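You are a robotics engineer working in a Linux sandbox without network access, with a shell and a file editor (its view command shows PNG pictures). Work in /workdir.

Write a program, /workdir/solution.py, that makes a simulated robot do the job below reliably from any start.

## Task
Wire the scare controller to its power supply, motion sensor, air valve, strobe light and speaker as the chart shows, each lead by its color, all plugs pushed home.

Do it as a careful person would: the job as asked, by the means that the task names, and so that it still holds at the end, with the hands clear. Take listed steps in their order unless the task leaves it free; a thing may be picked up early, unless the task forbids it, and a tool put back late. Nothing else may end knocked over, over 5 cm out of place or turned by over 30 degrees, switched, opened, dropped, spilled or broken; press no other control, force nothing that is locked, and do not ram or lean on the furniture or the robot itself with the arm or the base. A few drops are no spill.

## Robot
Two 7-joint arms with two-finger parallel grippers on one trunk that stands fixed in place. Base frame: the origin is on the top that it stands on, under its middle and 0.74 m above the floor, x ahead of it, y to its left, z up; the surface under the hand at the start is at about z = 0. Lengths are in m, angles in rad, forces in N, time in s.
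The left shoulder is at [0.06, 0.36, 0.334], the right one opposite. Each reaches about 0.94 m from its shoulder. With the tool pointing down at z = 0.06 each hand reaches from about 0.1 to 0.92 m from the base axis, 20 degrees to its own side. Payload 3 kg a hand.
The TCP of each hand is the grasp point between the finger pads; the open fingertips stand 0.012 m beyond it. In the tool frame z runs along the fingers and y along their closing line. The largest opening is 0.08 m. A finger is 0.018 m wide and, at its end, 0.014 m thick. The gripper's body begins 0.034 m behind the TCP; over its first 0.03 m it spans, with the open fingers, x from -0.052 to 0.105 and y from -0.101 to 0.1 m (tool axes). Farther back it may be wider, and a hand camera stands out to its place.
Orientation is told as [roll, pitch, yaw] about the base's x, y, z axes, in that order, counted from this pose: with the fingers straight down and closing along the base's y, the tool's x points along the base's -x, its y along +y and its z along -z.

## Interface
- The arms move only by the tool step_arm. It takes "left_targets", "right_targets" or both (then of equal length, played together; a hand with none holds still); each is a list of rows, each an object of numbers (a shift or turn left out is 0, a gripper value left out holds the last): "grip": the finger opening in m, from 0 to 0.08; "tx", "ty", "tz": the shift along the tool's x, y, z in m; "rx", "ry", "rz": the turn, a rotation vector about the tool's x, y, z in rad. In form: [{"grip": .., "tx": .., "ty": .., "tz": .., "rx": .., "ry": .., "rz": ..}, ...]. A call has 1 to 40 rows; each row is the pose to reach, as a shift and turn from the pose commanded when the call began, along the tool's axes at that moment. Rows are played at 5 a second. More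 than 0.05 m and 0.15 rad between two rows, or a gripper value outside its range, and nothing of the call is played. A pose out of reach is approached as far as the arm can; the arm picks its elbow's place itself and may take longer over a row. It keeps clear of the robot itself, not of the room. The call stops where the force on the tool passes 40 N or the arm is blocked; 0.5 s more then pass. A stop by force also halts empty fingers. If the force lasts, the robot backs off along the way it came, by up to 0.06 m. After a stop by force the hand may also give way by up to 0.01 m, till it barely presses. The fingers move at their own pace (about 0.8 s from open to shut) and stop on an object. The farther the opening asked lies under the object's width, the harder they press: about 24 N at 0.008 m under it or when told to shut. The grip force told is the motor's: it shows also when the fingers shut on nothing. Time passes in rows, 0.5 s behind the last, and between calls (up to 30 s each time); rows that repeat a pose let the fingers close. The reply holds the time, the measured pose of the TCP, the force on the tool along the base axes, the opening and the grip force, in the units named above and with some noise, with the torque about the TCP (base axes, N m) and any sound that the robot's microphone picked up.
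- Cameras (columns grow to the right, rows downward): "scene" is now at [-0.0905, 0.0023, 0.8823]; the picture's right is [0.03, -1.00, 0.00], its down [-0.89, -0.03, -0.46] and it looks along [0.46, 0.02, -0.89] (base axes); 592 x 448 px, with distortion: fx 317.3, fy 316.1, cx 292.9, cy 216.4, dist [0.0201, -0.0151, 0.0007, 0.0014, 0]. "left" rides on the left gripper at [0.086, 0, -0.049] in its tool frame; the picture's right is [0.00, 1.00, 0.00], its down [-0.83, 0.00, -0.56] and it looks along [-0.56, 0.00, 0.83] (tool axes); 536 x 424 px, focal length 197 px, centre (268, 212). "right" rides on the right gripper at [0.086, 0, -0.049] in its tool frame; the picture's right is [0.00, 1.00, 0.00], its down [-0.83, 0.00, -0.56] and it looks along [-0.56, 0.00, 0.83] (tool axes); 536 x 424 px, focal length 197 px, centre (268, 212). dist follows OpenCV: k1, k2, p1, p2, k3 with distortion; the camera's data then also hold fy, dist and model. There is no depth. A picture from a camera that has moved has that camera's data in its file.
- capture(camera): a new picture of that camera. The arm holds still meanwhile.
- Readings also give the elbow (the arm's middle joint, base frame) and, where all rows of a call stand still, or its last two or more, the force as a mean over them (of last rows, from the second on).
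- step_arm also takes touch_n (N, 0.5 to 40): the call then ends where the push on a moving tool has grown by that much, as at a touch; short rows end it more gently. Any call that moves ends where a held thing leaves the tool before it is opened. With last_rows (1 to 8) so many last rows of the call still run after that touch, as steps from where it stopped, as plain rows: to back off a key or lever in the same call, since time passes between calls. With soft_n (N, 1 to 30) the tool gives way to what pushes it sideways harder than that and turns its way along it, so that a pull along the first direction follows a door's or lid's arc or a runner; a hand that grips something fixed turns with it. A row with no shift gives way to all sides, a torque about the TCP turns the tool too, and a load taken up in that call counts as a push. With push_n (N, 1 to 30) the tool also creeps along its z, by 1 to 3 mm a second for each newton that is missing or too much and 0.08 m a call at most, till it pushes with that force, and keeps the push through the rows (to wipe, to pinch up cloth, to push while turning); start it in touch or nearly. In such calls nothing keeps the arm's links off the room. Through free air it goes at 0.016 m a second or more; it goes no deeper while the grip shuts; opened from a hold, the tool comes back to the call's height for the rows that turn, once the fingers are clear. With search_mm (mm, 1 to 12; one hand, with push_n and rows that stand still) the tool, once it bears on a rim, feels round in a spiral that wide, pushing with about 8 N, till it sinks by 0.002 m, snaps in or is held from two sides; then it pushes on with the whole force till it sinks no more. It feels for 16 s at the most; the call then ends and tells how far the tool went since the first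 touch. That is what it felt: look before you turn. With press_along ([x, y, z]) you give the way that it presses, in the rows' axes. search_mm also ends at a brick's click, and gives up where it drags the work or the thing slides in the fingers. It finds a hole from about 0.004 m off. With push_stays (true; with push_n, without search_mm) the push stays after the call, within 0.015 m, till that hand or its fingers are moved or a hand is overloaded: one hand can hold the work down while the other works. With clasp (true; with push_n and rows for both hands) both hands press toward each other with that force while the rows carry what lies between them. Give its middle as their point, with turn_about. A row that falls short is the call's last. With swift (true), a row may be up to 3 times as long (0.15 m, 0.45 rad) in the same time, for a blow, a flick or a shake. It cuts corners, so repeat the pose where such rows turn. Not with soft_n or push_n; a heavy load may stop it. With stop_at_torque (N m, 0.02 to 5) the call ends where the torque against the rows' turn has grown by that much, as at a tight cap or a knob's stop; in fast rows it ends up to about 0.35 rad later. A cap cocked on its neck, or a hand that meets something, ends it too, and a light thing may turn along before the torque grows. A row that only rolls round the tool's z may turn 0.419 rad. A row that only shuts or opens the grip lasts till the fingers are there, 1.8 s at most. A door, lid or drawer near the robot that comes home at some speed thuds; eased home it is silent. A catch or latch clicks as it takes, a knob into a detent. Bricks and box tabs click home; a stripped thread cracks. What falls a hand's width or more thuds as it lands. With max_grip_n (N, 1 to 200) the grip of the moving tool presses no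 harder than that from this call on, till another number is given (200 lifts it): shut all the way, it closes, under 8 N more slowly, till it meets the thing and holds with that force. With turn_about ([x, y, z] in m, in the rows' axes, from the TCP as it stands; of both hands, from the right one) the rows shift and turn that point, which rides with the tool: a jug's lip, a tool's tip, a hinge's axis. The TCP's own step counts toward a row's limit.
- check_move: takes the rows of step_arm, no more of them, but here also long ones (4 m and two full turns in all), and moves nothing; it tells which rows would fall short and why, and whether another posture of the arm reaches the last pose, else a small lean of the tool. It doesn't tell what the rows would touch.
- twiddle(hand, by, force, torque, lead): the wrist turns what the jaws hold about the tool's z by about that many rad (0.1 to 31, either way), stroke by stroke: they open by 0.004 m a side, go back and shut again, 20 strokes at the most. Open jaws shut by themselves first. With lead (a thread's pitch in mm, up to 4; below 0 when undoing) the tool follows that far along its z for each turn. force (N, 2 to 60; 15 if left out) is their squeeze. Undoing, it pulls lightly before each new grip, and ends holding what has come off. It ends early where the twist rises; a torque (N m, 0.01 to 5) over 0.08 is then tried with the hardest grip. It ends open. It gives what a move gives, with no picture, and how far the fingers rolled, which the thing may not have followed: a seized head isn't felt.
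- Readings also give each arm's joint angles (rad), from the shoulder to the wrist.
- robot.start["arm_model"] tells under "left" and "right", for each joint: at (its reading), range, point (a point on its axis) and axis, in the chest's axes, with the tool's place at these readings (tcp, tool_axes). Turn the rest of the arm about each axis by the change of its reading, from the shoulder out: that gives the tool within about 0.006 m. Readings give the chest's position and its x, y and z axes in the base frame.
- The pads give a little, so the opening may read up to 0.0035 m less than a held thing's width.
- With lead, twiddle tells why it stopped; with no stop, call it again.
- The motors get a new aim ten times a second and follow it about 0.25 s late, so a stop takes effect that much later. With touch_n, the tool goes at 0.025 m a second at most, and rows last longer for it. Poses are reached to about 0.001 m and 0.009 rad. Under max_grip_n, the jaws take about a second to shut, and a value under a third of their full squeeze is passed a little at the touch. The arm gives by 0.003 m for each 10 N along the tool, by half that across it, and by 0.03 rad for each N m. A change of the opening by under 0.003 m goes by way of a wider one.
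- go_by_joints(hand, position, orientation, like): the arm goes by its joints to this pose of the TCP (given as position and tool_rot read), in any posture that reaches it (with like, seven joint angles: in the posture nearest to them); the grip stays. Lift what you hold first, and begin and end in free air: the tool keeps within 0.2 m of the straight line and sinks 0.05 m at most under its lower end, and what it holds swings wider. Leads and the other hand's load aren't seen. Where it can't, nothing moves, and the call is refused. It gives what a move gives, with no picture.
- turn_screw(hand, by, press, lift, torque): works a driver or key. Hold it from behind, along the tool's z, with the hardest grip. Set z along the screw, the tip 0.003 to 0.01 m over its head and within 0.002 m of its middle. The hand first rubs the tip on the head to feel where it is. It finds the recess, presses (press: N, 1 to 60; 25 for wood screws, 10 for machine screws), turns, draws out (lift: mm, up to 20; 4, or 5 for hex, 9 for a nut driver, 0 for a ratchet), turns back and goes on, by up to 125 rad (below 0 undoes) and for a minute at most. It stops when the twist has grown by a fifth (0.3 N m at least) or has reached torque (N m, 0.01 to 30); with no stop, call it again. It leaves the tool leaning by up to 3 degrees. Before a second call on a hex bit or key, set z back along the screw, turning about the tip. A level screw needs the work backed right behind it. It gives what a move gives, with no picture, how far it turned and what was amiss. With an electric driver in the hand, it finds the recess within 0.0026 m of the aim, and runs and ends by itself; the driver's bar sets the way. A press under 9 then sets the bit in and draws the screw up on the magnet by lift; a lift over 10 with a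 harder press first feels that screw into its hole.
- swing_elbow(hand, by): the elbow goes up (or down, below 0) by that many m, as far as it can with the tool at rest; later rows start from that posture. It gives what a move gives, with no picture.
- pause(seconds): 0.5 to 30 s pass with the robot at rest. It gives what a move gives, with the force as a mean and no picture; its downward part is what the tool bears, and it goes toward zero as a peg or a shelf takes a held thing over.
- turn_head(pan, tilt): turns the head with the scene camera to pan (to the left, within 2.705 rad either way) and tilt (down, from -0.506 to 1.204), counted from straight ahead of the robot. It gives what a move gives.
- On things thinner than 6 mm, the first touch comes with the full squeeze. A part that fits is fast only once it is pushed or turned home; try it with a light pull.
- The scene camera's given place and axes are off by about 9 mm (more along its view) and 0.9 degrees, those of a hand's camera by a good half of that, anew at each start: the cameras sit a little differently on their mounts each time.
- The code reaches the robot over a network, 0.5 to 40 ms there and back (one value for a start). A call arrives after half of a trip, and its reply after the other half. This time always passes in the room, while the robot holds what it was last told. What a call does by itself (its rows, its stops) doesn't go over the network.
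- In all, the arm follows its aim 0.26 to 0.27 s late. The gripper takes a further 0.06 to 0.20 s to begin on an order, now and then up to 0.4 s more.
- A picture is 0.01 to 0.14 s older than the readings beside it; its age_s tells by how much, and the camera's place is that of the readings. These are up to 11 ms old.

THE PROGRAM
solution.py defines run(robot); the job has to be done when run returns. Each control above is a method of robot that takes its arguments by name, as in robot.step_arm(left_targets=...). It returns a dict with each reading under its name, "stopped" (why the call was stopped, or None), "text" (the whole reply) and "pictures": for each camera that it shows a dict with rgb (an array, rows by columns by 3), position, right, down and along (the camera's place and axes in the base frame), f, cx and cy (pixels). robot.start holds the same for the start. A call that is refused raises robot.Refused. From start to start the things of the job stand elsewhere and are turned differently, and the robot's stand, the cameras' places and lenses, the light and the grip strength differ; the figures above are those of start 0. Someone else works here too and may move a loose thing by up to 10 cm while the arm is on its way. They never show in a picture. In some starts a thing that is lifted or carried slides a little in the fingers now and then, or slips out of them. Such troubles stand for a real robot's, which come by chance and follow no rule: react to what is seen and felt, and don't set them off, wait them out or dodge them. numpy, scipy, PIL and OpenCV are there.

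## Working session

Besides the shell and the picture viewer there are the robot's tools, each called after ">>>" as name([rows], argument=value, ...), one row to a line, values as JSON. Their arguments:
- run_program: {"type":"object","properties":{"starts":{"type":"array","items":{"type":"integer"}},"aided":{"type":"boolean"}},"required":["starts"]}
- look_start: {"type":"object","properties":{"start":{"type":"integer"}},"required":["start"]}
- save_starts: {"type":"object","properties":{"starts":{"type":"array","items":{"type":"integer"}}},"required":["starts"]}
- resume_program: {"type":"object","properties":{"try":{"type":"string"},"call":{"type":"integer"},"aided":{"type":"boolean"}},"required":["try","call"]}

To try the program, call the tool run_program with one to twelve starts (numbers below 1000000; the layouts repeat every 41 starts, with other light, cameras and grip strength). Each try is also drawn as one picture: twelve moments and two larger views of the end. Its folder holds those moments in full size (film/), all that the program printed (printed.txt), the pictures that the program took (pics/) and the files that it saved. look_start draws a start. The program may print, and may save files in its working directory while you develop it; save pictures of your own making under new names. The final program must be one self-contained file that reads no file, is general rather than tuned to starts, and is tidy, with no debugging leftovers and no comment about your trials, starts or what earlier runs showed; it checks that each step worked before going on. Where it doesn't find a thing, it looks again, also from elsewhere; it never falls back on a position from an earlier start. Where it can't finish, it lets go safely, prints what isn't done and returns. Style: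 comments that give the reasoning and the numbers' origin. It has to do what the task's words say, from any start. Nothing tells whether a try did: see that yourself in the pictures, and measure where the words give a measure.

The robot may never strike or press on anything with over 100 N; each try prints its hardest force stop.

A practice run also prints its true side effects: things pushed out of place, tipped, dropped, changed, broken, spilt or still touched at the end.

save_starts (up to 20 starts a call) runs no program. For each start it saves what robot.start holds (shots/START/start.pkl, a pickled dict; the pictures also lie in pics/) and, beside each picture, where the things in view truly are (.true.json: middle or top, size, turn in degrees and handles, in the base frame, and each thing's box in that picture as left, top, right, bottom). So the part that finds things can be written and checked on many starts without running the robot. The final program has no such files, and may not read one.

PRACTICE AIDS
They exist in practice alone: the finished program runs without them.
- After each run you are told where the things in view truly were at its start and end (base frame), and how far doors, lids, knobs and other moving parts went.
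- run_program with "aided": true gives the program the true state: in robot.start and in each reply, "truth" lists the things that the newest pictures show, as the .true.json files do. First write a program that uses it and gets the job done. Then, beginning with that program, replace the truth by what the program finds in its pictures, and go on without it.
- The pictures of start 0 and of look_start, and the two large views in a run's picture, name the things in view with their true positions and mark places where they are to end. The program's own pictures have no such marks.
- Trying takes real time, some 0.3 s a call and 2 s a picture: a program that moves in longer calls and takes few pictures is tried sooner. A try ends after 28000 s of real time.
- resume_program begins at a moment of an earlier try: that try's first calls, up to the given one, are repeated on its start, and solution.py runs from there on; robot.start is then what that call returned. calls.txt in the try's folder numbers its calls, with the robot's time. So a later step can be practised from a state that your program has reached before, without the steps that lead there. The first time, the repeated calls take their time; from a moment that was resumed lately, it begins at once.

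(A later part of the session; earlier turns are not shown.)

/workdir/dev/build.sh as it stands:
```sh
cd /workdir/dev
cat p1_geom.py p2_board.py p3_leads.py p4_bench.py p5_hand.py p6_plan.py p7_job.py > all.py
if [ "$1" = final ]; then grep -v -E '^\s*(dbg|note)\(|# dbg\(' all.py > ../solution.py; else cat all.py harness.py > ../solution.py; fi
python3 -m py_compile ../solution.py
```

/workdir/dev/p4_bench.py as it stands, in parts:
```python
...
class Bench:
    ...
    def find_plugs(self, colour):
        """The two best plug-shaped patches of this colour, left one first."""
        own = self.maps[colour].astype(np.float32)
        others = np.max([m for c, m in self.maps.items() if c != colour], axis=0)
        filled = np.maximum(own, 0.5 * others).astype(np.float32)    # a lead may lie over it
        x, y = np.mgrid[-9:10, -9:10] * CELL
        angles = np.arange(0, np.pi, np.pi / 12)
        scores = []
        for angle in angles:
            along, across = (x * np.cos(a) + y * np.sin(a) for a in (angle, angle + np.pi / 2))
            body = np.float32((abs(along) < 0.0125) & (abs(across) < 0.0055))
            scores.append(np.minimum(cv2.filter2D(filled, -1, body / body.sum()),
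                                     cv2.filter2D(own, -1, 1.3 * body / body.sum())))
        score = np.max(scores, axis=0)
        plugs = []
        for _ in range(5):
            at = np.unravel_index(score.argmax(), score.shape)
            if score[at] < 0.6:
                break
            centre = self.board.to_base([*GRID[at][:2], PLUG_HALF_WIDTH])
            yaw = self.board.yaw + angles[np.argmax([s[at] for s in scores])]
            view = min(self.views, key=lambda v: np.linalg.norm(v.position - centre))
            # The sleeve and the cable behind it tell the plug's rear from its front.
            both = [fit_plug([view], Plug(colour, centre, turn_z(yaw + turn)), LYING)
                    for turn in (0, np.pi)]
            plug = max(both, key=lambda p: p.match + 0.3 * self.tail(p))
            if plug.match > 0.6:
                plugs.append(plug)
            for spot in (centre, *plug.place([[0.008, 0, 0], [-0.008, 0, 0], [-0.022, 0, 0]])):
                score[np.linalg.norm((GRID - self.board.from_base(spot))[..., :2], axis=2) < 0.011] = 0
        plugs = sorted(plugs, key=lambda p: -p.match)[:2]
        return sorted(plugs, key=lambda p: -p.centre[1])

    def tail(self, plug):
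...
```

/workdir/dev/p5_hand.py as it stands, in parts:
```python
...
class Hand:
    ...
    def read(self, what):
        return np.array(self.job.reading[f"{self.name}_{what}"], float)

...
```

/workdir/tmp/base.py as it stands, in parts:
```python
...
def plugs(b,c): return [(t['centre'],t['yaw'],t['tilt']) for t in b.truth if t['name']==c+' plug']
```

```bash
cd /workdir/dev; cat p5_hand.py p6_plan.py
```

```text
# ---------------------------------------------------------------- moving
class Trouble(Exception):
    """A step did not work out; the bench is looked at anew."""


class Hand:
    """One arm.  Every move is reckoned from the measured pose, so errors don't add up."""

    def __init__(self, job, name, side):
        self.job, self.robot, self.name, self.side = job, job.robot, name, side
        self.mount = np.zeros(6)
        self.yaw = 0.0                   # counted on through half turns, like the wrist joint

    def read(self, what):
        return np.array(self.job.reading[f"{self.name}_{what}"], float)

    @property
    def pose(self):
        yaw, roll, pitch = Rotation.from_euler("xyz", self.read("tool_rot")).as_euler("ZXY")
        return make_pose(self.read("position"), self.yaw + wrap(yaw - self.yaw), -pitch, roll)

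    @property
    def width(self):
        return float(self.read("gripper_width"))

    def reaches(self, pose, margin=0.0):
        """A quick judgement from the arm's model: the wrist is 0.207 m up the tool and 0.088 m
        aside, 0.213 to 0.719 m from the shoulder, and rolls 2.08 rad out and 3.65 rad in."""
        axes = tool_axes(pose)
        arm = pose[:3] - 0.207 * axes[:, 2] - shoulder(self.side)
        x, y, z = arm @ axes
        span = np.hypot(np.hypot(x, y) - 0.088, z)
        roll = self.side * (np.arctan2(arm[1], arm[0]) - pose[3])
        return 0.232 + margin < span < 0.708 - margin and -1.95 < roll < 3.5

    def rows(self, poses, grip=None):
        start = self.pose
        axes = tool_axes(start)
        rows = []
        for pose in poses:
            shift = axes.T @ (pose[:3] - start[:3])
            turn = Rotation.from_matrix(axes.T @ tool_axes(pose)).as_rotvec()
            row = dict(zip(("tx", "ty", "tz", "rx", "ry", "rz"), map(float, np.r_[shift, turn])))
            if grip is not None:
                row["grip"] = float(grip)
            rows.append(row)
        return {self.name + "_targets": rows}

    def path(self, waypoints, step, turn):
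        poses, last = [], self.pose
        for pose in waypoints:
            change = pose - last
            count = max(np.linalg.norm(change[:3]) / step, np.linalg.norm(change[3:]) / turn, 1)
            poses += list(np.linspace(last, pose, int(np.ceil(count)) + 1)[1:])
            last = pose
        return poses

    def can_follow(self, *waypoints):
        try:
            reply = self.robot.check_move(**self.rows(self.path(waypoints, 0.25, 1.0)))
        except self.robot.Refused:
            return False
        return "fall short" not in reply["text"]

    def play(self, poses, grip=None, **options):
        """One call; tells whether it ran to its end."""
        reply = self.job.reading = self.robot.step_arm(**self.rows(poses, grip), **options)
        self.yaw = poses[-1][3]
        self.yaw = self.pose[3]
        return not reply["stopped"] and "out of reach" not in reply["text"]

    def try_move(self, *waypoints, grip=None, step=0.04, hold=0, **options):
        poses = self.path(waypoints, step, 0.125) + [waypoints[-1]] * hold
        while poses:
            # A call has 40 rows at most, and its rotation vectors must stay under half a turn.
            turned = np.cumsum(np.linalg.norm(np.diff([self.pose, *poses], axis=0)[:, 3:], axis=1))
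            count = min(40, np.searchsorted(turned, 2.7))
            if not self.play(poses[:count], grip, **options):
                return False
            poses = poses[count:]
        return True

    def move(self, *waypoints, **options):
        if not self.try_move(*waypoints, **options):
            raise Trouble(self.job.reading["stopped"] or "a pose is out of reach")

    def settle(self, pose, within=0.0006):
        """The arm arrives up to 2 mm off; short moves take that out."""
        for _ in range(3):
            if np.linalg.norm(self.pose[:3] - pose[:3]) > within:
                self.move(pose)

    def grip(self, opening):
        self.play([self.pose], opening)

    def look(self):
        view = View(self.robot.capture(camera=self.name)["pictures"][self.name], self.mount)
        if self.job.board:
            for box in (PLATE, DEVICES):
                view.mark_dark(self.job.board.to_base(box_corners(box)))
        pose, inner = self.pose, self.width / 2
        for side in (1, -1):
            pad = ((-0.0095, 0.0095), (side * (inner - 0.001), side * (inner + 0.015)), (-0.012, 0.0125))
            view.mark_dark(pose[:3] + box_corners(pad) @ tool_axes(pose).T)
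        return view


# ---------------------------------------------------------------- planning
LEAN = 0.26          # lifts the hand's front over the devices, and keeps its camera off the bench
CARRY_Z = 0.105      # the hand and a held plug pass over the devices
STAND_OFF = 0.020    # from a plug's body to the device before the push: the longer pins are 14 mm
ACROSS, REVERSED, ALONG, CABLE = "across", "reversed", "along", "cable"
HELD_WIDTH = {ACROSS: (0.0110, 0.0156), REVERSED: (0.0110, 0.0156), ALONG: (0.022, 0.035),
              CABLE: (-1.0, 0.0055)}


@functools.lru_cache(None)
def hand_outline(opening):
    """Points on the hand's underside, in tool axes."""
    inner = opening / 2

    def patch(xs, ys, z):
        return [(x, side * y, z) for x in xs for y in ys for side in (1, -1)]

    return np.array(
        patch((-0.009, 0.0, 0.009), inner + np.array([0.0, 0.007, 0.014]), 0.012)    # fingertips
        + patch((-0.009, 0.009), [inner + 0.016], -0.008)
        + patch((-0.011, 0.011), [inner + 0.022], -0.02)
        + patch((-0.018, 0.018), np.linspace(0.0, 0.101, 11), -0.034)                # palm
        + patch((-0.032, 0.032), np.linspace(0.0, 0.104, 5), -0.06)
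        + patch([-0.052], (0.0, 0.02), -0.045)                                       # its nose
        + patch(np.linspace(0.03, 0.104, 7), (0.0, 0.012, 0.024), -0.036))           # camera


class Obstacles:
    """Boxes that stand on the bench, each turned about the vertical."""

    def __init__(self, board, filled, plugs):
        self.boxes = []
        for box in FIXTURES:
            self.add(board.origin, board.yaw, box)
        for socket in filled:            # with the stiff first piece of its cable
            self.add(board.socket(socket), board.yaw, ((-0.05, 0.0), (-0.008, 0.008), (0, 0.0495)))
        for side in (1, -1):             # the arms' bases, with the room that they are given
            self.add(shoulder(side), 0.0, ((-0.2, 0.095), (-0.095, 0.095), (0, 0.4)))
        self.add(np.zeros(3), 0.0, ((-0.2, 0.06), (-0.055, 0.055), (0, 1.0)))        # the mast
        for plug in plugs:
            top = plug.centre[2] + 0.008
            self.add(plug.centre, plug.yaw, ((-0.016, 0.016), (-0.0078, 0.0078), (0, top)))
            self.add(plug.centre, plug.yaw, ((-0.028, 0.028), (-0.003, 0.003), (0, top - 0.005)))
        self.boxes = np.array(self.boxes)

    def add(self, origin, yaw, box):
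        middle = origin + turn_z(yaw) @ np.mean(box, axis=1)
        self.boxes.append([*middle[:2], np.cos(yaw), np.sin(yaw), *np.ptp(box[:2], axis=1) / 2, box[2][1]])

    def gap(self, pose, opening):
        """The least room between the hand and any of them; below 0 they touch."""
        points = pose[:3] + hand_outline(opening) @ tool_axes(pose).T
        x, y, cos, sin, half_x, half_y, top = self.boxes.T[:, :, None]
        dx, dy = points[:, 0] - x, points[:, 1] - y
        return np.maximum.reduce([abs(dx * cos + dy * sin) - half_x,
                                  abs(dy * cos - dx * sin) - half_y, points[:, 2] - top]).min()


@dataclasses.dataclass
class Grasp:
    """One way to take a plug, or its cable.

    ACROSS takes the body by its sides with the pin ahead: only so can it be plugged in.  The
    hand is 0.2 m long in the way it closes, so next to the board or in a crowd that doesn't
    fit; then the plug is first laid elsewhere, taken REVERSED, ALONG its body or by its CABLE.
    """
    hand: Hand
    kind: str
    turn: float                          # from the plug's heading to the tool's
    lean: float
    opening: float
    low: float = 0.0015                  # from the plug's underside up to the fingertips
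    aside: float = 0.0                   # shifts the fingers across the plug
    cost: float = 0.0

    def pose(self, plug, near):
        """The pose in which the fingers shut; near is a yaw that settles the whole turns."""
        yaw = near + wrap(plug.yaw + self.turn - near)
        pose = make_pose(plug.place([0.0, self.aside, 0.0]), yaw, self.lean)
        if self.kind == ALONG:           # the fingertips pass just over the pin and the sleeve
            back = 0.0157
        else:
            radius = 0.002 if self.kind == CABLE else PLUG_HALF_WIDTH
            back = 0.012 + (self.low - radius + 0.009 * np.sin(self.lean)) / np.cos(self.lean)
        return shifted(pose, -back * tool_axes(pose)[:, 2])


@dataclasses.dataclass
class Step:
    """Take the thing (a plug, or a spot on its cable); then plug it in, or lay it down."""
    cost: float
    grasp: Grasp
    thing: Plug
    yaw: float                           # of the tool as it takes hold
    socket: int
    place: np.ndarray = None             # the tool's pose for laying it down
    roll: float = 0.0                    # of the tool at the socket


def socket_pose(board, socket, held, gap, roll):
    """The tool's pose with the held plug (given in tool axes) level and gap short of home."""
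    lean = np.clip(np.arctan2(held.axes[2, 0], -held.axes[0, 0]), 0.05, 0.5)
    pose = make_pose(board.socket(socket), board.yaw, lean, roll)
    pin = tool_axes(pose) @ held.place([PLUG_HALF_LENGTH + 0.006, 0.0, 0.0])
    return shifted(pose, (0.006 - gap) * heading(board.yaw) - pin)


def in_tool_axes(plug, pose):
    axes = tool_axes(pose)
    return Plug(plug.colour, (plug.centre - pose[:3]) @ axes, axes.T @ plug.axes)


class Planner:
    """Chooses the next step for one plug, given the bench as it lies."""

    def __init__(self, job, bench, plug, socket):
        self.job, self.board, self.bench, self.plug, self.socket = job, job.board, bench, plug, socket
        self.loose = [p for plugs in bench.plugs.values() for p in plugs if p is not plug]
        self.obstacles = Obstacles(self.board, job.filled, self.loose)
        left, right = job.wiring[plug.colour]
        self.side = 1 if socket == left else -1
        self.mate = right if socket == left else left
        # The lead's far end: the other socket, the other plug, or out of sight.
        self.anchored = self.mate in job.filled
        self.far_end = next((p.centre for p in self.loose if p.colour == plug.colour), None)
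        if self.anchored:
            self.far_end = self.board.socket(self.mate) - 0.04 * heading(self.board.yaw)
        self.ways_in = {(hand, lean): roll for hand in job.hands for lean in (LEAN, 0.17, 0.35, 0.09)
                        if (roll := self.roll_at_socket(hand, lean)) is not None}

    def roll_at_socket(self, hand, lean):
        """The least roll about the pin with which this hand reaches the socket, or None."""
        flat = Plug(None, [0.0, 0.0, PLUG_HALF_WIDTH], np.eye(3))
        held = in_tool_axes(flat, Grasp(hand, ACROSS, 0.0, lean, 0.0).pose(flat, 0.0))
        for roll in -hand.side * np.arange(0.0, 0.25, 0.04):
            poses = [socket_pose(self.board, self.socket, held, gap, roll) for gap in (0, STAND_OFF)]
            if all(hand.reaches(p) and self.obstacles.gap(p, 0.024) > 0.002 for p in poses):
                return roll
        return None

    def mishaps(self, *key):
        return self.job.mishaps[(self.socket, *key)]

    def holds(self, grasp, thing, margin=0.0):
        """The tool's poses (they differ by whole turns) in which this grasp is clear to make."""
        # A cable lies easiest if its plug is turned to the board from its own side.
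        poses = [grasp.pose(thing, self.side * np.pi / 2 + turns) for turns in (0, -self.side * 2 * np.pi)]
        poses = [pose for pose in poses if grasp.hand.reaches(pose, margin)]
        least = margin + (0.0 if grasp.kind == ALONG else 0.0015)
        return poses if poses and self.obstacles.gap(poses[0], grasp.opening) > least else []

    def in_the_way(self, grasp, thing):
        """How much cable (0 to 1) lies where the fingers come down and close."""
        pose = grasp.pose(thing, 0.0)
        inner = {ALONG: 0.014, CABLE: 0.0}.get(grasp.kind, 0.0105)
        across = np.arange(inner, grasp.opening / 2 + 0.016, 0.002)
        points = np.array([(x, side * y, 0.012) for x in np.arange(-0.01, 0.011, 0.002)
                           for y in across for side in (1, -1)])
        own = thing.colour if grasp.kind in (ALONG, CABLE) else None
        return min(1.0, 8 * self.bench.cables(pose[:3] + points @ tool_axes(pose).T, own).mean())

    def rate(self, grasp, thing):
        """The grasp's steps without their sequel, with what speaks against them as cost."""
        poses = self.holds(grasp, thing)
        if not poses:
            return []
        # Fingertips 4.5 mm up pass over a lying cable, but hold less of the plug.
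        high = grasp.kind == ALONG or grasp.low > 0.004
        cost = (grasp.cost + (0.4 if high else 2.0) * self.in_the_way(grasp, thing)
                + 0.3 * (self.obstacles.gap(poses[0], grasp.opening) < 0.003)
                + 0.1 * (grasp.hand is not self.job.hand)
                + 0.5 * self.mishaps(grasp.kind) + 0.5 * self.mishaps(grasp.kind, grasp.hand))
        if grasp.kind != CABLE and thing.covered > 0.05:
            cost += 2.0
        return [Step(cost, grasp, thing, pose[3], self.socket) for pose in poses]

    @staticmethod
    def by_the_sides(hand, kind, lean):
        turn = 0.0 if kind == ACROSS else np.pi
        return [Grasp(hand, kind, turn, lean, opening, low, aside,
                      abs(lean - LEAN) + 0.12 * (low > 0.002) + 0.06 * (opening < 0.025) + 20 * abs(aside))
                for opening, aside in ((0.028, 0.0), (0.022, 0.0), (0.024, 0.002), (0.024, -0.002))
                for low in (0.0015, 0.0045)]

    def plug_in(self):
        """The best step that takes the plug straight to its socket, or None."""
        steps = []
        for (hand, lean), roll in self.ways_in.items():
            for grasp in self.by_the_sides(hand, ACROSS, lean):
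                for step in self.rate(grasp, self.plug):
                    step.roll = roll
                    step.cost += abs(roll) + 0.6 * (self.side * step.yaw < -np.pi / 2)
                    steps.append(step)
        return min(steps, key=lambda step: step.cost, default=None)

    def ready(self, centre, yaw):
        """Whether a plug that lay there could be taken to its socket, with room to spare."""
        plug = Plug(None, centre, turn_z(yaw))
        return any(self.holds(Grasp(hand, ACROSS, 0.0, lean, 0.034), plug, 0.008)
                   for hand, lean in self.ways_in if lean == LEAN or (hand, LEAN) not in self.ways_in)

    def spots(self, trailing):
        """(cost, centre, yaw) of places to lay the plug down, the cheapest first."""
        plug = self.plug
        grid = np.mgrid[-0.34:-0.09:0.015, -0.40:0.35:0.015].reshape(2, -1).T
        centres = self.board.to_base(np.c_[grid, np.full(len(grid), PLUG_HALF_WIDTH)])
        shift = (centres - plug.centre)[:, :2]
        distance = np.linalg.norm(shift, axis=1)
        if trailing:                     # a dragged plug ends up pointing back the way it came
            yaws = np.arctan2(-shift[:, 1], -shift[:, 0])[:, None]
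            cost = np.where(distance < 0.06, 9.0, 0.0)[:, None]
        else:
            turns = np.linspace(-0.9, 0.9, 7)
            yaws = np.tile(plug.yaw + turns, (len(centres), 1))
            cost = 0.35 * abs(turns) + np.where(distance < 0.03, 9.0, 0.0)[:, None]
        cost = cost + 2.0 * distance[:, None]
        if self.far_end is not None:
            span = np.linalg.norm((centres - self.far_end)[:, :2], axis=1)
            pushed = np.linalg.norm((plug.centre - self.far_end)[:2]) - span
            taut = self.anchored & (span > CABLE_LENGTH[plug.colour] - 0.07)
            cost += (2.0 * np.maximum(pushed - 0.03, 0) * (not self.anchored) + 9.0 * taut)[:, None]
        along = np.stack([np.cos(yaws), np.sin(yaws), 0 * yaws], axis=-1)
        aside = np.cross([0.0, 0.0, 1.0], along)
        under = [self.bench.cables(centres[:, None] + x * along + y * aside, plug.colour)
                 for x in (-0.024, -0.012, 0.0, 0.012, 0.024) for y in np.arange(-0.028, 0.029, 0.004)]
        cost += 5.0 * np.mean(under, axis=0)
        for other in self.loose:
            cost += 9.0 * (np.linalg.norm(centres - other.centre, axis=1) < 0.04)[:, None]
        for flat in np.argsort(cost, axis=None):
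            at = np.unravel_index(flat, cost.shape)
            if cost[at] > 5.0:
                return
            centre, yaw = centres[at[0]], yaws[at]
            # Let go, the springy cable turns the plug part of the way back to where it would
            # point by itself; a lead bends over some 0.25 m when its end is moved sideways.
            free = yaw if trailing else plug.yaw + np.arctan((centre - plug.centre) @ plug.axes[:, 1] / 0.25)
            back = 0.6 * wrap(free - yaw)
            if all(self.ready(centre, yaw + turn) for turn in (min(back, 0) - 0.15, max(back, 0) + 0.15)):
                yield cost[at], centre, yaw

    def first_holds(self):
        """The best step, still without its place, of each sort of grasp."""
        steps, plug = [], self.plug
        for hand in self.job.hands:
            sorts = [self.by_the_sides(hand, kind, lean) for kind in (ACROSS, REVERSED) for lean in (LEAN, 0.09)]
            sorts += [[Grasp(hand, ALONG, turn, lean, 0.040, aside=aside, cost=0.3 + 0.2 * lean + 20 * abs(aside))
                       for lean in (0.09, 0.25, 0.33, 0.40) for aside in (0.0, 0.002, -0.002)]
                      for turn in (np.pi / 2, -np.pi / 2)]
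            for grasps in sorts if plug.match else []:
                rated = [step for grasp in grasps for step in self.rate(grasp, plug)]
                steps += [(step, 0.0) for step in sorted(rated, key=lambda step: step.cost)[:1]]
        course = self.bench.trace(plug.colour, plug.place([-0.025, 0.0, 0.0]), self.far_end)
        length = 0.025 + np.r_[0, np.cumsum(np.linalg.norm(np.diff(course, axis=0), axis=1))]
        own = self.bench.maps[plug.colour][self.bench.cell(course)]
        rated = []
        for i in range(6, len(course) - 6, 3):
            # Behind a plug in its socket the cable hangs in the air for about 0.1 m.
            if own[i - 3:i + 4].min() < 0.15 or (self.anchored and length[-1] - length[i] < 0.11):
                continue
            dx, dy, _ = course[i - 5] - course[i + 5]
            spot = Plug(plug.colour, [*course[i, :2], 0.002], turn_z(np.arctan2(dy, dx)))
            for hand, turn in itertools.product(self.job.hands, (0.0, np.pi)):
                grasp = Grasp(hand, CABLE, turn, 0.0, 0.02, 0.0005, cost=0.8 + 3.0 * length[i])
                rated += [(step, length[i]) for step in self.rate(grasp, spot)]
        return steps + sorted(rated, key=lambda pair: pair[0].cost)[:12]

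    def lay_elsewhere(self):
        """The best step that brings the plug to where it can be taken to its socket, or None."""
        spots = {trailing: list(itertools.islice(self.spots(trailing), 60)) for trailing in (False, True)}
        best = None
        for step, behind in self.first_holds():
            for cost, centre, yaw in spots[behind > 0.075]:
                if best and step.cost + cost >= best.cost:
                    break
                height = [0.0, 0.0, PLUG_HALF_WIDTH - 0.002] if behind else 0.0
                laid = Plug(None, centre - behind * heading(yaw) - height, turn_z(yaw))
                place = step.grasp.pose(laid, step.yaw)
                spare = CABLE_LENGTH[self.plug.colour] - behind - 0.05
                if behind and self.anchored and np.linalg.norm(laid.centre - self.far_end) > spare:
                    continue
                if step.grasp.hand.reaches(place, 0.005) and self.obstacles.gap(place, step.grasp.opening) > 0.003:
                    best = dataclasses.replace(step, cost=step.cost + cost, place=place)
                    break
        return best

    def best_step(self):
        """Plug it in if that is easy; each move that it has had makes the choice less choosy."""
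        direct = self.plug_in() if self.plug.match else None
        if direct and direct.cost < 0.8 + 0.4 * self.mishaps("moved"):
            return direct
        moved = self.lay_elsewhere()
        if moved:
            moved.cost += 0.8 + 0.3 * self.mishaps("moved")
        return min(filter(None, (direct, moved)), key=lambda step: step.cost, default=None)
```

```bash
cd /workdir/dev; cat p7_job.py harness.py logs.py
```

```text
# ---------------------------------------------------------------- the job
DOWNWARD = -0.594    # at this lean the hand's camera looks straight down


class Job:
    def __init__(self, robot):
        self.robot, self.reading = robot, robot.start
        self.hands = [Hand(self, "left", 1), Hand(self, "right", -1)]
        self.hand = None                 # the one at work; the other waits up at its side
        self.board = self.wiring = self.colour = None
        self.filled = set()              # the sockets whose plugs have snapped in
        self.mishaps = collections.Counter()

    # ---- getting about
    def over_board(self, x, y, z, yaw=0.0, lean=0.0):
        return make_pose(self.board.to_base([x, y, z]), self.board.yaw + yaw, lean)

    def park(self, hand):
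        pose = hand.pose
        rise = [at_height(pose, 0.16)] if pose[2] < 0.15 else []
        middle = make_pose([0.40, np.clip(pose[1], -0.2, 0.2) / 2, 0.32])
        hand.move(*rise, *[middle] * bool(pose[1] * hand.side < 0.1),
                  make_pose([0.50, 0.36 * hand.side, 0.55]), step=0.048)

    def use(self, hand):
        """Only one arm at a time is over the bench, mostly on the other's side: there it has
        room to lean and turn, while close to its own base it has not."""
        if hand is not self.hand:
            if self.hand:
                self.park(self.hand)
            self.hand = hand
            hand.move(make_pose([0.42, 0.06 * hand.side, 0.30]), step=0.048)

    def look_from(self, pose, hold=2):
        self.hand.try_move(pose, grip=0.08, hold=hold)
        return self.hand.look()

    # ---- learning the place
    def find_board(self):
        for hand in self.hands:
            self.park(hand)
        self.board = rough_board(View(self.robot.start["pictures"]["scene"]))
        for pan in (0.0, 0.4, -0.4):
            if self.board is None:
                self.reading = self.robot.turn_head(pan=pan, tilt=1.05)
                self.board = rough_board(View(self.robot.capture(camera="scene")["pictures"]["scene"]))
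        if self.board is None:
            raise Trouble("the controller is not in sight")

    def calibrate(self):
        """Measure the board and each hand camera's true mount on the empty sockets.  A mount's
        shift shows only when the hand turns, hence the slanted views."""
        sightings = []

        def sight(pose, rough=False):
            view = self.look_from(pose, hold=3)
            sockets = sight_sockets(view, self.board, rough)
            if len(sockets) >= 3:
                sightings.append((self.hand.name, view.picture, sockets))
                self.board, mounts, miss = adjust(self.board, sightings)
                dbg("sockets", list(sockets), self.board.origin, self.board.yaw, mounts[self.hand.name] * 1000, miss)
                for hand in self.hands:
                    hand.mount = mounts[hand.name]
            return len(sockets) >= 3

        for hand in self.hands:
            self.use(hand)
            side = -hand.side
            self.read_wiring()
            if not any(sight(self.over_board(x, y, 0.15, 0.0, 0.2), rough=True)
                       for x, y in ((-0.05, 0.0), (-0.02, 0.02), (-0.08, -0.02))):
                raise Trouble("the controller's sockets are not in sight")
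            views = [(-0.03, 0.04 * side, 0.115, -0.7 * side, 0.35), (-0.10, 0.0, 0.11, 0.0, -0.2),
                     (-0.03, -0.04 * side, 0.115, 0.7 * side, 0.35),
                     (-0.04, 0.21 * side - 0.03, 0.11, 0.0, 0.3)]
            if sum(sight(self.over_board(*view)) for view in views) < 3:
                raise Trouble("too few sockets were seen to measure the board")
        if self.wiring is None:
            raise Trouble("the chart could not be read")

    def read_wiring(self):
        for x, y in ((0.0, 0.0), (0.02, -0.04), (0.02, 0.04), (-0.03, 0.0)):
            if self.wiring is None:
                self.wiring = read_chart(self.look_from(self.over_board(x, y, 0.24, 0.0, 0.7), 0), self.board)

    def survey(self):
        """Two views from 0.3 m straight above cover the bench; a mishap shifts them a little."""
        nudge = 0.03 * np.sin(2.0 * self.mishaps["look"])
        poses = [self.over_board(-0.03 - abs(nudge), y + nudge, 0.22, 0.0, DOWNWARD) for y in (0.13, -0.22)]
        for pose in poses:
            pose[1] = self.hand.side * max(self.hand.side * pose[1], -0.22)      # within reach
        poses.sort(key=lambda pose: abs(pose[1] - self.hand.pose[1]))
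        return Bench([self.look_from(pose) for pose in poses], self.board)

    # ---- choosing
    def loose_ends(self, bench, colour):
        """(plug, socket) for the lead's free ends: the left plug goes to the left socket."""
        sockets = [s for s in self.wiring[colour] if s not in self.filled]
        plugs = sorted(bench.plugs[colour], key=lambda plug: -plug.match)[:len(sockets)]
        if len(plugs) == len(sockets):
            return list(zip(sorted(plugs, key=lambda plug: -plug.centre[1]), sockets))
        # A plug is hidden.  It is taken to lie where its cable goes out of sight.
        if plugs:
            start = plugs[0].place([-0.025, 0.0, 0.0])
        elif len(sockets) == 1:
            start = self.board.socket(sum(self.wiring[colour]) - sockets[0]) - 0.03 * heading(self.board.yaw)
        else:
            start = self.board.to_base(GRID.reshape(-1, 3)[bench.maps[colour].argmax()])
        course = bench.trace(colour, start)
        if len(course) < 20:
            return []
        dx, dy, _ = course[-1] - course[-10]
        hidden = Plug(colour, course[-1], turn_z(np.arctan2(dy, dx))).changed([0.025, 0, 0, 0, 0, 0])
        return list(zip(sorted(plugs + [hidden], key=lambda plug: -plug.centre[1]), sockets))

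    def fate_of_mate(self, mate, plug, socket):
        """What speaks against plugging this end first: a stiff cable pushes its other plug away."""
        entry = self.board.socket(socket) - 0.04 * heading(self.board.yaw)
        pushed = np.linalg.norm(mate.centre - plug.centre) - np.linalg.norm(mate.centre - entry) - 0.10
        ends_at = mate.centre + pushed * mate.axes[:, 0]
        return 3.0 * max(pushed, 0.0) + 1.5 * (abs(ends_at[1]) > 0.36)

    def choose(self, bench):
        ends = {colour: self.loose_ends(bench, colour) for colour, sockets in self.wiring.items()
                if not self.filled.issuperset(sockets)}

        def depth(plug):
            return -self.board.from_base(plug.centre)[0]

        # One lead is finished before the next; the one nearest the board goes first, while
        # no plugs stand out of the sockets above it.
        def urgency(colour):
            return (self.mishaps[colour] // 4, colour != self.colour,
                    min((depth(plug) for plug, _ in ends[colour]), default=1.0))

        for colour in sorted(ends, key=urgency):
            steps = []
            for plug, socket in ends[colour]:
                step = Planner(self, bench, plug, socket).best_step()
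                if step:
                    step.cost += sum(self.fate_of_mate(mate, plug, socket)
                                     for mate, _ in ends[colour] if mate is not plug)
                    steps.append(step)
                dbg("option", colour, socket, plug.centre, round(np.degrees(plug.yaw)), "m%.2f c%.2f" % (plug.match, plug.covered), step and (round(step.cost, 2), step.grasp.kind, step.grasp.hand.name, step.place))
            if steps:
                self.colour = colour
                return min(steps, key=lambda step: step.cost)
        return None

    # ---- handling
    def aim(self, step, views):
        """The thing to be taken, as the close views show it."""
        thing = step.thing
        if step.grasp.kind == CABLE:
            across = np.arange(-0.008, 0.0081, 0.0005)
            points = np.stack(np.meshgrid(np.arange(-0.006, 0.0061, 0.002), across, [0.0], indexing="ij"), -1)
            own = views[-1].sample(views[-1].shares[thing.colour], thing.place(points[:, :, 0])).mean(axis=0)
            if own.max() < 0.5:
                raise Trouble("the cable is not where it was")
            return thing.changed([0.0, np.average(across, weights=own ** 2), 0.0, 0.0, 0.0, 0.0])
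        # One view can't tell height from distance; two, from different heights, can.
        spread = (0.004, 0.004, 0.003, 0.0, 0.12, 0.15) if len(views) > 1 else LYING
        plug = fit_plug(views, thing, spread)
        dbg("aim", len(views), plug.centre, np.degrees([plug.yaw, np.arcsin(plug.axes[2, 0])]), "m%.2f c%.2f" % (plug.match, plug.covered), truth_near(plug))
        if plug.match < 0.6 or np.linalg.norm(plug.centre - thing.centre) > 0.012:
            raise Trouble("the plug is not where it was")
        plug.centre[2] = max(plug.centre[2], PLUG_HALF_WIDTH)
        return plug

    def take(self, step):
        """Come straight down on the thing, looking twice, and shut.  Gives it in tool axes."""
        hand, grasp, thing = self.hand, step.grasp, step.thing
        pose = grasp.pose(thing, step.yaw)
        views = []
        for height in (0.09, 0.032):
            hand.move(shifted(pose, [0.0, 0.0, height]), grip=grasp.opening, hold=2)
            views.append(hand.look())
            thing = self.aim(step, views)
            pose = grasp.pose(thing, step.yaw)
        above = shifted(pose, [0.0, 0.0, 0.017])
        hand.move(above)
        hand.settle(above, 0.0009)
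        if not hand.try_move(pose, step=0.0025, touch_n=4.0) and hand.pose[2] > pose[2] + 0.003:
            raise Trouble("a finger landed on something")
        hand.grip(0.0)
        least, most = HELD_WIDTH[grasp.kind]
        if not least < hand.width < most:
            raise Trouble(f"the fingers shut to {hand.width:.4f} m")
        return in_tool_axes(thing, hand.pose)

    def lay_down(self, step):
        hand = self.hand
        lifted = shifted(hand.pose, [0.0, 0.0, 0.04])
        above = shifted(step.place, [0.0, 0.0, 0.04])
        hand.move(lifted, above, shifted(step.place, [0.0, 0.0, 0.012]), step=0.025)
        hand.try_move(shifted(step.place, [0.0, 0.0, 0.001]), step=0.003, touch_n=4.0)
        hand.grip(step.grasp.opening)
        self.mishaps[step.socket, "moved"] += 1

    def inspect(self, held):
        """How the plug sits between the fingers now, in tool axes."""
        hand = self.hand
        view, pose = hand.look(), hand.pose
        axes = tool_axes(pose)
        # The pads centre and square the plug; it can only slide and tip between them.
        tip = np.arctan2(held.axes[2, 0], -held.axes[0, 0])
        square = Rotation.from_euler("y", tip).as_matrix() @ DOWN
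        guess = Plug(held.colour, pose[:3] + axes @ (held.centre * [1, 0, 1]), axes @ square)
        plug = fit_plug([view], guess, (0.0015, 0.0005, 0.003, 0.0, 0.12, 0.02))
        seen = in_tool_axes(plug, pose)
        dbg("held", held.centre, np.degrees(tip), "->", seen.centre, np.degrees(np.arctan2(seen.axes[2, 0], -seen.axes[0, 0])), "m%.2f c%.2f" % (plug.match, plug.covered), truth_near(plug))
        if plug.match < 0.5:
            raise Trouble("the plug does not sit in the fingers as it should")
        seen.centre[1] = 0.0
        return seen

    def push(self, socket, held, roll):
        """Push the held plug into the socket; tells whether it was heard to snap in."""
        hand, forward = self.hand, heading(self.board.yaw)

        def at(gap):
            return socket_pose(self.board, socket, held, gap, roll)

        def snapped():
            return "snap" in self.reading["text"].split("heard:")[-1] and "heard:" in self.reading["text"]

        hand.move(at_height(at(STAND_OFF + 0.005), 0.09), at(STAND_OFF), step=0.02, hold=1)
        hand.settle(at(STAND_OFF))
        # The plug takes about 8 N to go in; 1 mm a row keeps a stop at the rim gentle.
        hand.try_move(at(-0.004), step=0.0012, touch_n=16.0)
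        dbg("pushed", (at(0)[:3] - hand.pose[:3]) * 1000, snapped())
        if snapped():
            return True
        hand.play([hand.pose] * 5, push_n=18.0, search_mm=6.0,
                  press_along=[float(v) for v in forward @ tool_axes(hand.pose)])
        dbg("searched", (at(0)[:3] - hand.pose[:3]) * 1000, snapped())
        if snapped():
            return True
        hand.try_move(at(STAND_OFF), step=0.005)
        return False

    def plug_in(self, step, held):
        hand, socket = self.hand, step.socket
        # Drawing back along the cable while lifting keeps it slack.
        lifted = at_height(shifted(hand.pose, -0.015 * step.thing.axes[:, 0]), CARRY_Z)
        hand.move(shifted(hand.pose, [0.0, 0.0, 0.02]), lifted, step=0.025)
        for _ in range(2):
            hand.move(self.inspection_pose(socket), step=0.03, hold=1)
            held = self.inspect(held)
            if self.push(socket, held, step.roll):
                self.filled.add(socket)
                hand.grip(0.026)
                return
            hand.move(at_height(hand.pose, CARRY_Z), step=0.025)
        raise Trouble("the plug did not go in")

    def inspection_pose(self, socket):
        """In front of the socket, tipped so that the held plug shows against the bench."""
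        pose = self.over_board(-0.09, SOCKET_Y[socket], CARRY_Z, 0.0, -0.3)
        for _ in range(30):
            if self.hand.reaches(pose, 0.005):
                break
            pose[1] -= 0.01 * np.sign(pose[1])
        return pose

    def let_go(self):
        """Lay down whatever the hand holds, and lift it clear."""
        hand = self.hand
        if hand.width > 0.0005 and hand.read("grasp_force") > 3.0:
            if hand.pose[2] > 0.03:
                pose = hand.pose
                spot = self.board.from_base(pose[:3])
                spot[0] = min(spot[0], -0.13)
                above = make_pose(self.board.to_base(spot), pose[3], LEAN)
                hand.try_move(above, at_height(above, 0.035), step=0.025)
                hand.try_move(at_height(hand.pose, 0.019), step=0.003, touch_n=4.0)
            hand.grip(hand.width + 0.012)
        if hand.pose[2] < CARRY_Z:
            hand.try_move(shifted(hand.pose, [0.0, 0.0, 0.02]), at_height(hand.pose, 0.12), step=0.03)

    def carry_out(self, step):
        self.use(step.grasp.hand)
        pose = step.grasp.pose(step.thing, step.yaw)
        route = [shifted(pose, [0.0, 0.0, 0.09]), pose]
        if step.place is None:
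            held = in_tool_axes(step.thing, pose)
            route += [route[0], self.inspection_pose(step.socket)]
            route += [socket_pose(self.board, step.socket, held, gap, step.roll) for gap in (STAND_OFF, -0.003)]
        else:
            route += [step.place]
        if not self.hand.can_follow(*route):
            self.mishaps[step.socket, step.grasp.kind, self.hand] += 2
            raise Trouble("the arm can't make that move")
        held = self.take(step)
        if step.place is None:
            self.plug_in(step, held)
        else:
            self.lay_down(step)

    def wire(self):
        for _ in range(60):
            if len(self.filled) == len(SOCKETS):
                return
            step = self.choose(self.survey())
            if step is None:
                self.mishaps["look"] += 1
                if self.mishaps["look"] > 5:
                    return
                continue
            note("step", self.reading["clock"], step.thing.colour, step.socket, step.grasp.kind, step.grasp.hand.name, "in" if step.place is None else "move", round(step.cost, 2))
            dbg(step.grasp, step.yaw, step.roll)
            try:
                self.carry_out(step)
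            except Trouble as trouble:
                print(f"{step.thing.colour} lead: {trouble}")
                self.mishaps[step.socket, step.grasp.kind] += 1
                self.mishaps[step.thing.colour] += 1
            self.let_go()


def run(robot):
    job = Job(robot)
    try:
        job.find_board()
        job.calibrate()
        job.wire()
    except (Trouble, robot.Refused) as trouble:
        print(f"Stopped: {trouble}")
    if job.hand:
        job.let_go()
        job.survey()  # dbg(
        job.park(job.hand)
    print("Sockets still empty:", sorted(set(range(10)) - job.filled))


# ---- development harness
import pickle as _pickle, time as _time, traceback as _tb
np.set_printoptions(suppress=True, precision=4, linewidth=220)
LOG = []
_out = open('log.txt', 'w'); _print = print
def dbg(*a): _print(*a, file=_out, flush=True)
def print(*a):
    _print(*a); dbg('>>', *a)
class _Spy:
    def __init__(s, robot):
        s._r = robot; s.start = robot.start; s.Refused = robot.Refused; s.last = robot.start; s.n = 0; s.checks = 0
        s.truth = robot.start.get('truth')
        LOG.append(('start', None, dict(robot.start)))
    def __getattr__(s, name):
        f = getattr(s._r, name)
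        def call(**kw):
            s.n += 1
            r = f(**kw)
            if name == 'check_move':
                s.checks += 1
                if 'fall short' in r['text'] and VERBOSE > 1: dbg('      check:', r['text'][:260].replace('\n', ' '))
                return r
            if name == 'capture':
                s.truth = r.get('truth')
                p = dict(r['pictures'][kw['camera']])
                LOG.append(('capture', s.n, dict(camera=kw['camera'], picture=p, truth=s.truth, reading={k: v for k, v in s.last.items() if k not in ('pictures', 'arm_model')})))
                if VERBOSE: dbg('    #%d picture %d %s' % (s.n, len(LOG) - 1, kw['camera']))
                return r
            s.last = r
            h = 'left' if 'left_targets' in kw or kw.get('hand') == 'left' else 'right'
            extra = [l for l in r['text'].split('\n') if not l.startswith(('left_', 'right_', 'chest', 'head', 'clock', 'left joint', 'right joint', 'stopped'))]
            if VERBOSE: dbg('    #%d %s t=%.1f' % (s.n, h[0], r['clock']), r[h + '_position'], r[h + '_tool_rot'], 'F', r[h + '_ft_force'], 'w', r[h + '_gripper_width'], {k: v for k, v in kw.items() if 'targets' not in k} or '', (r['stopped'] or '')[:110], ' '.join(extra)[:230])
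            return r
        return call
VERBOSE = 1
_run = run
def run(robot):
    global SPY
    SPY = _Spy(robot); t = _time.time()
    try:
        _run(SPY)
    except Exception:
        print(_tb.format_exc())
    finally:
        print('calls', SPY.n, 'checks', SPY.checks, 'real s', round(_time.time() - t), 'clock', SPY.last['clock'])
        for e in LOG:
            if e[0] == 'capture': e[2]['picture']['rgb'] = cv2.imencode('.png', e[2]['picture']['rgb'])[1]
        _pickle.dump(LOG, open('log.pkl', 'wb'))
NOTES = []
def note(*a):
    dbg('==', *a); NOTES.append(' '.join(map(str, a[1:])))
def truth_near(plug):
    T = [t for t in (SPY.truth or []) if t['name'] == plug.colour + ' plug']
    if not T: return ''
    t = min(T, key=lambda t: np.linalg.norm(plug.centre - t['centre']))
    c = plug.place([0.002 * (plug.colour in ('yellow', 'green')), 0, 0])
    return 'ERR %s tilt %s/%.0f yaw %s' % (((c - t['centre']) @ plug.axes * 1000).round(1), t['tilt'], 90 - np.degrees(np.arcsin(plug.axes[2, 0])), t['yaw'])
import pickle,cv2,numpy as np
np.set_printoptions(suppress=True,precision=4,linewidth=200)
def load_log(run):
    L=pickle.load(open(f'/workdir/runs/{run}/log.pkl','rb'))
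    for e in L:
        if e[0]=='capture': e[2]['picture']['rgb']=cv2.imdecode(e[2]['picture']['rgb'],1)
    return [e[2] for e in L]
def sheet(ims,cols=3,name='a',scale=1):
    ims=[cv2.resize(i,None,fx=scale,fy=scale,interpolation=cv2.INTER_CUBIC if scale>1 else cv2.INTER_AREA) if scale!=1 else i for i in ims]
    ims=[np.dstack([i]*3) if i.ndim==2 else i for i in ims]
    h=max(i.shape[0] for i in ims); w=max(i.shape[1] for i in ims)
    ims=[cv2.copyMakeBorder(np.ascontiguousarray(i),0,h-i.shape[0],0,w-i.shape[1],cv2.BORDER_CONSTANT) for i in ims]
    while len(ims)%cols: ims.append(ims[0]*0)
    cv2.imwrite(f'/workdir/tmp/{name}.png',np.vstack([np.hstack(ims[i:i+cols]) for i in range(0,len(ims),cols)])[:,:,::-1])
```

```bash
cd /workdir/dev; python3 - <<'E'
import re
s=open('p4_bench.py').read()
s=s.replace("""        for _ in range(5):
            at = np.unravel_index""","""        for _ in range(7):
            at = np.unravel_index""")
s=s.replace("""        plugs = sorted(plugs, key=lambda p: -p.match)[:2]
        return sorted(plugs, key=lambda p: -p.centre[1])
""","""        plugs.sort(key=lambda p: -p.match)
        return [p for i, p in enumerate(plugs)
                if all(np.linalg.norm(p.centre - better.centre) > 0.013 for better in plugs[:i])][:2]
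""")
s=s.replace('''"""The two best plug-shaped patches of this colour, left one first."""''','''"""The two best plug-shaped patches of this colour."""''')
open('p4_bench.py','w').write(s)
E
bash build.sh; cat t8.py; python3 t8.py 2>&1 | tail -70
```

```text
from logs import *
import time
dbg=print
exec(open('all.py').read())
A=pickle.load(open('../tmp/cal.pkl','rb'))
for (b,M,S),run in zip(A,('009_start3','009_start16','009_start20','009_start24')):
    L=load_log(run); b=Board(*b)
    vs=[View(L[i]['picture'],M[L[i]['camera']]) for i in (10,11)]
    for v in vs:
        for box in (PLATE,DEVICES): v.mark_dark(b.to_base(box_corners(box)))
    class R: start=L[0]
    J=Job(R); J.board=b; J.hand=J.hands[1]; J.wiring={'yellow': (1, 2), 'red': (6, 7), 'green': (4, 9), 'blue': (5, 8), 'black': (0, 3)}
    B=Bench(vs,b); print(run)
    for c in HUES:
        J.colour=c; t=time.time(); J.choose(B); print('   ',round(time.time()-t,1))
009_start3
option yellow 1 [0.332  0.2747 0.007 ] 102 m0.76 c0.00 (np.float64(0.0), 'across', 'right', None)
option yellow 2 [ 0.4299 -0.1871  0.0074] -84 m0.74 c0.00 (np.float64(4.0), 'along', 'right', array([ 0.3143, -0.1305,  0.0215,  0.0974,  0.4   ,  0.    ]))
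    0.2
option red 6 [0.292  0.1538 0.0075] 95 m0.79 c0.00 (np.float64(2.18), 'across', 'right', None)
option red 7 [ 0.2504 -0.314   0.0074] -95 m0.81 c0.00 (np.float64(1.47), 'along', 'left', array([ 0.2765, -0.2949,  0.0226, -3.233 ,  0.09  ,  0.    ]))
    0.3
option green 4 [0.2678 0.3166 0.0071] 94 m0.83 c0.00 (np.float64(1.93), 'across', 'right', None)
option green 9 [ 0.2883 -0.2247  0.007 ] -89 m0.81 c0.00 (np.float64(0.17), 'across', 'left', None)
    0.0
option blue 5 [0.4203 0.14   0.0077] 85 m0.76 c0.00 (np.float64(3.19), 'along', 'right', array([ 0.2257,  0.1407,  0.0219, -0.0895,  0.33  ,  0.    ]))
option blue 8 [ 0.3548 -0.3277  0.0077] -98 m0.79 c0.00 (np.float64(1.33), 'along', 'left', array([ 0.3187, -0.3097,  0.0226, -0.1392,  0.09  ,  0.    ]))
    0.5
option black 0 [0.2871 0.2467 0.0073] 79 m0.83 c0.00 (np.float64(0.52), 'across', 'right', None)
option black 3 [ 0.2095 -0.2211  0.0075] -100 m0.83 c0.00 (np.float64(2.32), 'across', 'left', None)
    0.0
009_start16
option yellow 1 [0.3326 0.1726 0.0072] 101 m0.76 c0.00 (np.float64(0.0), 'across', 'right', None)
option yellow 2 [ 0.422  -0.2897  0.0079] -79 m0.75 c0.00 (np.float64(4.06), 'along', 'left', array([ 0.2102, -0.2014,  0.0215,  0.1873,  0.4   ,  0.    ]))
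    0.4
option red 6 [0.2328 0.0979 0.0073] 93 m0.83 c0.00 (np.float64(1.92), 'across', 'right', None)
option red 7 [ 0.2553 -0.3754  0.0075] -88 m0.83 c0.00 (np.float64(1.62), 'along', 'left', array([ 0.2772, -0.3495,  0.0226, -2.5022,  0.09  ,  0.    ]))
    0.4
option green 4 [0.2421 0.2612 0.0071] 99 m0.84 c0.00 (np.float64(2.15), 'across', 'right', None)
option green 9 [ 0.3341 -0.2746  0.0076] -80 m0.82 c0.00 (np.float64(0.04), 'across', 'right', None)
    0.0
option blue 5 [0.3726 0.0661 0.0078] 93 m0.80 c0.00 (np.float64(3.05), 'along', 'right', array([0.32  , 0.0396, 0.0226, 0.0505, 0.09  , 0.    ]))
option blue 8 [ 0.3766 -0.4053  0.0077] -90 m0.81 c0.00 None
    0.7
option black 0 [ 0.2608 -0.0401  0.0075] 106 m0.79 c0.00 (np.float64(0.52), 'across', 'right', None)
option black 3 [ 0.3184 -0.5092  0.0071] -87 m0.79 c0.00 (np.float64(0.83), 'across', 'right', None)
    0.0
009_start20
option yellow 1 [0.3804 0.2793 0.0073] 90 m0.76 c0.00 (np.float64(1.33), 'along', 'right', array([ 0.2901,  0.3106,  0.0226, -0.0011,  0.09  ,  0.    ]))
option yellow 2 [ 0.3713 -0.1928  0.0075] -90 m0.76 c0.00 (np.float64(3.91), 'along', 'left', array([ 0.2444, -0.1993,  0.0226, -0.0086,  0.09  ,  0.    ]))
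    0.5
option red 6 [0.325  0.1645 0.0074] 87 m0.80 c0.00 (np.float64(0.59), 'across', 'right', None)
option red 7 [ 0.2788 -0.3044  0.0073] -96 m0.84 c0.00 (np.float64(0.45), 'across', 'left', None)
    0.0
option green 4 [0.3436 0.4007 0.0071] 83 m0.82 c0.00 (np.float64(0.5), 'across', 'right', None)
option green 9 [ 0.2678 -0.137   0.0072] -98 m0.83 c0.00 (np.float64(0.59), 'across', 'left', None)
    0.0
option blue 5 [0.4008 0.1643 0.0077] 91 m0.78 c0.00 (np.float64(1.45), 'along', 'right', array([0.29  , 0.2356, 0.0226, 0.0186, 0.09  , 0.    ]))
option blue 8 [ 0.3899 -0.3101  0.0076] -90 m0.80 c0.00 (np.float64(1.76), 'along', 'left', array([ 0.2444, -0.2144,  0.0226,  0.0082,  0.09  ,  0.    ]))
    0.5
option black 0 [0.287  0.0766 0.0062] 100 m0.73 c0.00 (np.float64(0.56), 'across', 'right', None)
option black 3 [ 0.3455 -0.3943  0.0067] -84 m0.80 c0.00 (np.float64(0.79), 'across', 'left', None)
    0.0
009_start24
option yellow 1 [0.4256 0.3156 0.0072] 83 m0.79 c0.00 (np.float64(1.72), 'along', 'right', array([ 0.2679,  0.2159,  0.0215, -0.1271,  0.4   ,  0.    ]))
option yellow 2 [ 0.3625 -0.1525  0.0071] -98 m0.72 c0.00 (np.float64(3.33), 'along', 'right', array([ 0.3188, -0.145 ,  0.0226, -0.131 ,  0.09  ,  0.    ]))
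    0.5
option red 6 [0.3371 0.1601 0.0073] 69 m0.80 c0.00 (np.float64(1.76), 'across', 'right', None)
option red 7 [ 0.2485 -0.3047  0.0073] -98 m0.81 c0.00 (np.float64(1.54), 'along', 'left', array([ 0.2761, -0.3403,  0.0226, -3.2897,  0.09  ,  0.    ]))
    0.3
option green 4 [0.3314 0.3451 0.0071] 82 m0.81 c0.00 (np.float64(0.46), 'across', 'right', None)
option green 9 [ 0.2442 -0.1908  0.0071] -100 m0.81 c0.00 (np.float64(0.62), 'across', 'left', None)
    0.0
option blue 5 [0.4229 0.1447 0.0078] 86 m0.76 c0.00 (np.float64(3.15), 'along', 'right', array([ 0.2708,  0.1853,  0.0219, -0.0775,  0.33  ,  0.    ]))
option blue 8 [ 0.4233 -0.3289  0.0077] -89 m0.77 c0.00 (np.float64(1.56), 'along', 'left', array([ 0.3147, -0.3253,  0.0219,  0.0105,  0.33  ,  0.    ]))
    0.4
option black 0 [0.2265 0.2454 0.007 ] 84 m0.83 c0.00 (np.float64(0.25), 'across', 'right', None)
option black 3 [ 0.1641 -0.2248  0.0069] -99 m0.83 c0.00 (np.float64(2.21), 'across', 'left', None)
    0.0
```

>>> run_program(starts=[0], aided=true)

```text
start 0: the program ran to its end; ended at 2278 s after 1306 calls; force stops 4, the hardest at 40 N; side effects: none; picture: runs/010_start0/film.png
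truly, at the start (base frame, m): yellow lead middle [0.351, 0.044, 0.003]; yellow plug middle [0.368, 0.283, 0.007], turned 176.0 degrees; yellow plug middle [0.334, -0.195, 0.007], turned -3.0 degrees; black lead middle [0.275, -0.066, 0.004]; black plug middle [0.232, 0.166, 0.007], turned -173.0 degrees; black plug middle [0.342, -0.293, 0.007], turned 15.0 degrees; green lead middle [0.225, 0.061, 0.003]; green plug middle [0.262, 0.333, 0.007], turned -8.0 degrees; green plug middle [0.186, -0.211, 0.007], turned 172.0 degrees; blue lead middle [0.393, -0.106, 0.003]; blue plug middle [0.419, 0.128, 0.007], turned -15.0 degrees; blue plug middle [0.402, -0.343, 0.007], turned 6.0 degrees; red lead middle [0.284, -0.103, 0.003]; red plug middle [0.284, 0.133, 0.007], turned 2.0 degrees; red plug middle [0.285, -0.339, 0.007], turned 0.0 degrees; wiring chart middle [0.675, -0.006, 0.133], turned -89.0 degrees
truly, at the end (base frame, m): yellow lead middle [0.216, -0.078, 0.005]; yellow plug middle [0.251, 0.049, 0.007], turned 120.0 degrees; yellow plug middle [0.332, -0.04, 0.008], turned 94.0 degrees; black lead middle [0.235, -0.176, 0.015]; black plug middle [0.244, -0.079, 0.009], turned 131.0 degrees; black plug middle [0.279, -0.065, 0.009], turned 140.0 degrees; green lead middle [0.295, -0.143, 0.013]; green plug middle [0.438, 0.045, 0.042], turned 78.0 degrees; green plug middle [0.301, -0.397, 0.007], turned -139.0 degrees; blue lead middle [0.289, -0.103, 0.008]; blue plug middle [0.357, 0.05, 0.008], turned -86.0 degrees; blue plug middle [0.394, -0.227, 0.01], turned -78.0 degrees; red lead middle [0.278, -0.111, 0.013]; red plug middle [0.435, -0.043, 0.042], turned 165.0 degrees; red plug middle [0.324, -0.158, 0.007], turned -14.0 degrees
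blue lead: the plug did not go in
blue lead: the plug did not go in
blue lead: the plug did not go in
blue lead: the arm can't make that move
yellow lead: the plug did not go in
yellow lead: the plug did not go in
yellow lead: the plug did not go in
yellow lead: stopped in row 8 (right hand): the force on the tool passed its limit at 40 N (the readings are from after the stop); the commanded pose is now the measured one
black lead: the plug did not go in
black lead: the arm can't make that move
black lead: the fingers shut to 0.0157 m
black lead: the fingers shut to 0.0000 m
red lead: stopped in row 7 (right hand): the arm was blocked (forearm on something outside); the commanded pose is now the measured one
red lead: stopped in row 13 (right hand): the arm was blocked (forearm on something outside); the commanded pose is now the measured one
red lead: stopped in row 12 (right hand): the arm was blocked (forearm on something outside); the commanded pose is now the measured one
red lead: the arm can't make that move
green lead: the plug did not go in
green lead: a finger landed on something
green lead: the plug did not go in
green lead: the arm can't make that move
green lead: the arm can't make that move
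green lead: the arm can't make that move
green lead: the plug did not go in
green lead: the arm can't make that move
blue lead: the plug did not go in
blue lead: the plug did not go in
blue lead: the arm can't make that move
yellow lead: stopped in row 6 (left hand): the force on the tool passed its limit at 40 N (the readings are from after the stop); the commanded pose is now the measured one
yellow lead: the plug did not go in
yellow lead: the plug did not go in
yellow lead: the arm can't make that move
blue lead: the plug did not go in
red lead: the arm can't make that move
red lead: the plug did not go in
red lead: the fingers shut to 0.0026 m
Sockets still empty: [0, 1, 2, 3, 5, 7, 9]
calls 1306 checks 57 real s 4823 clock 2277.8
```

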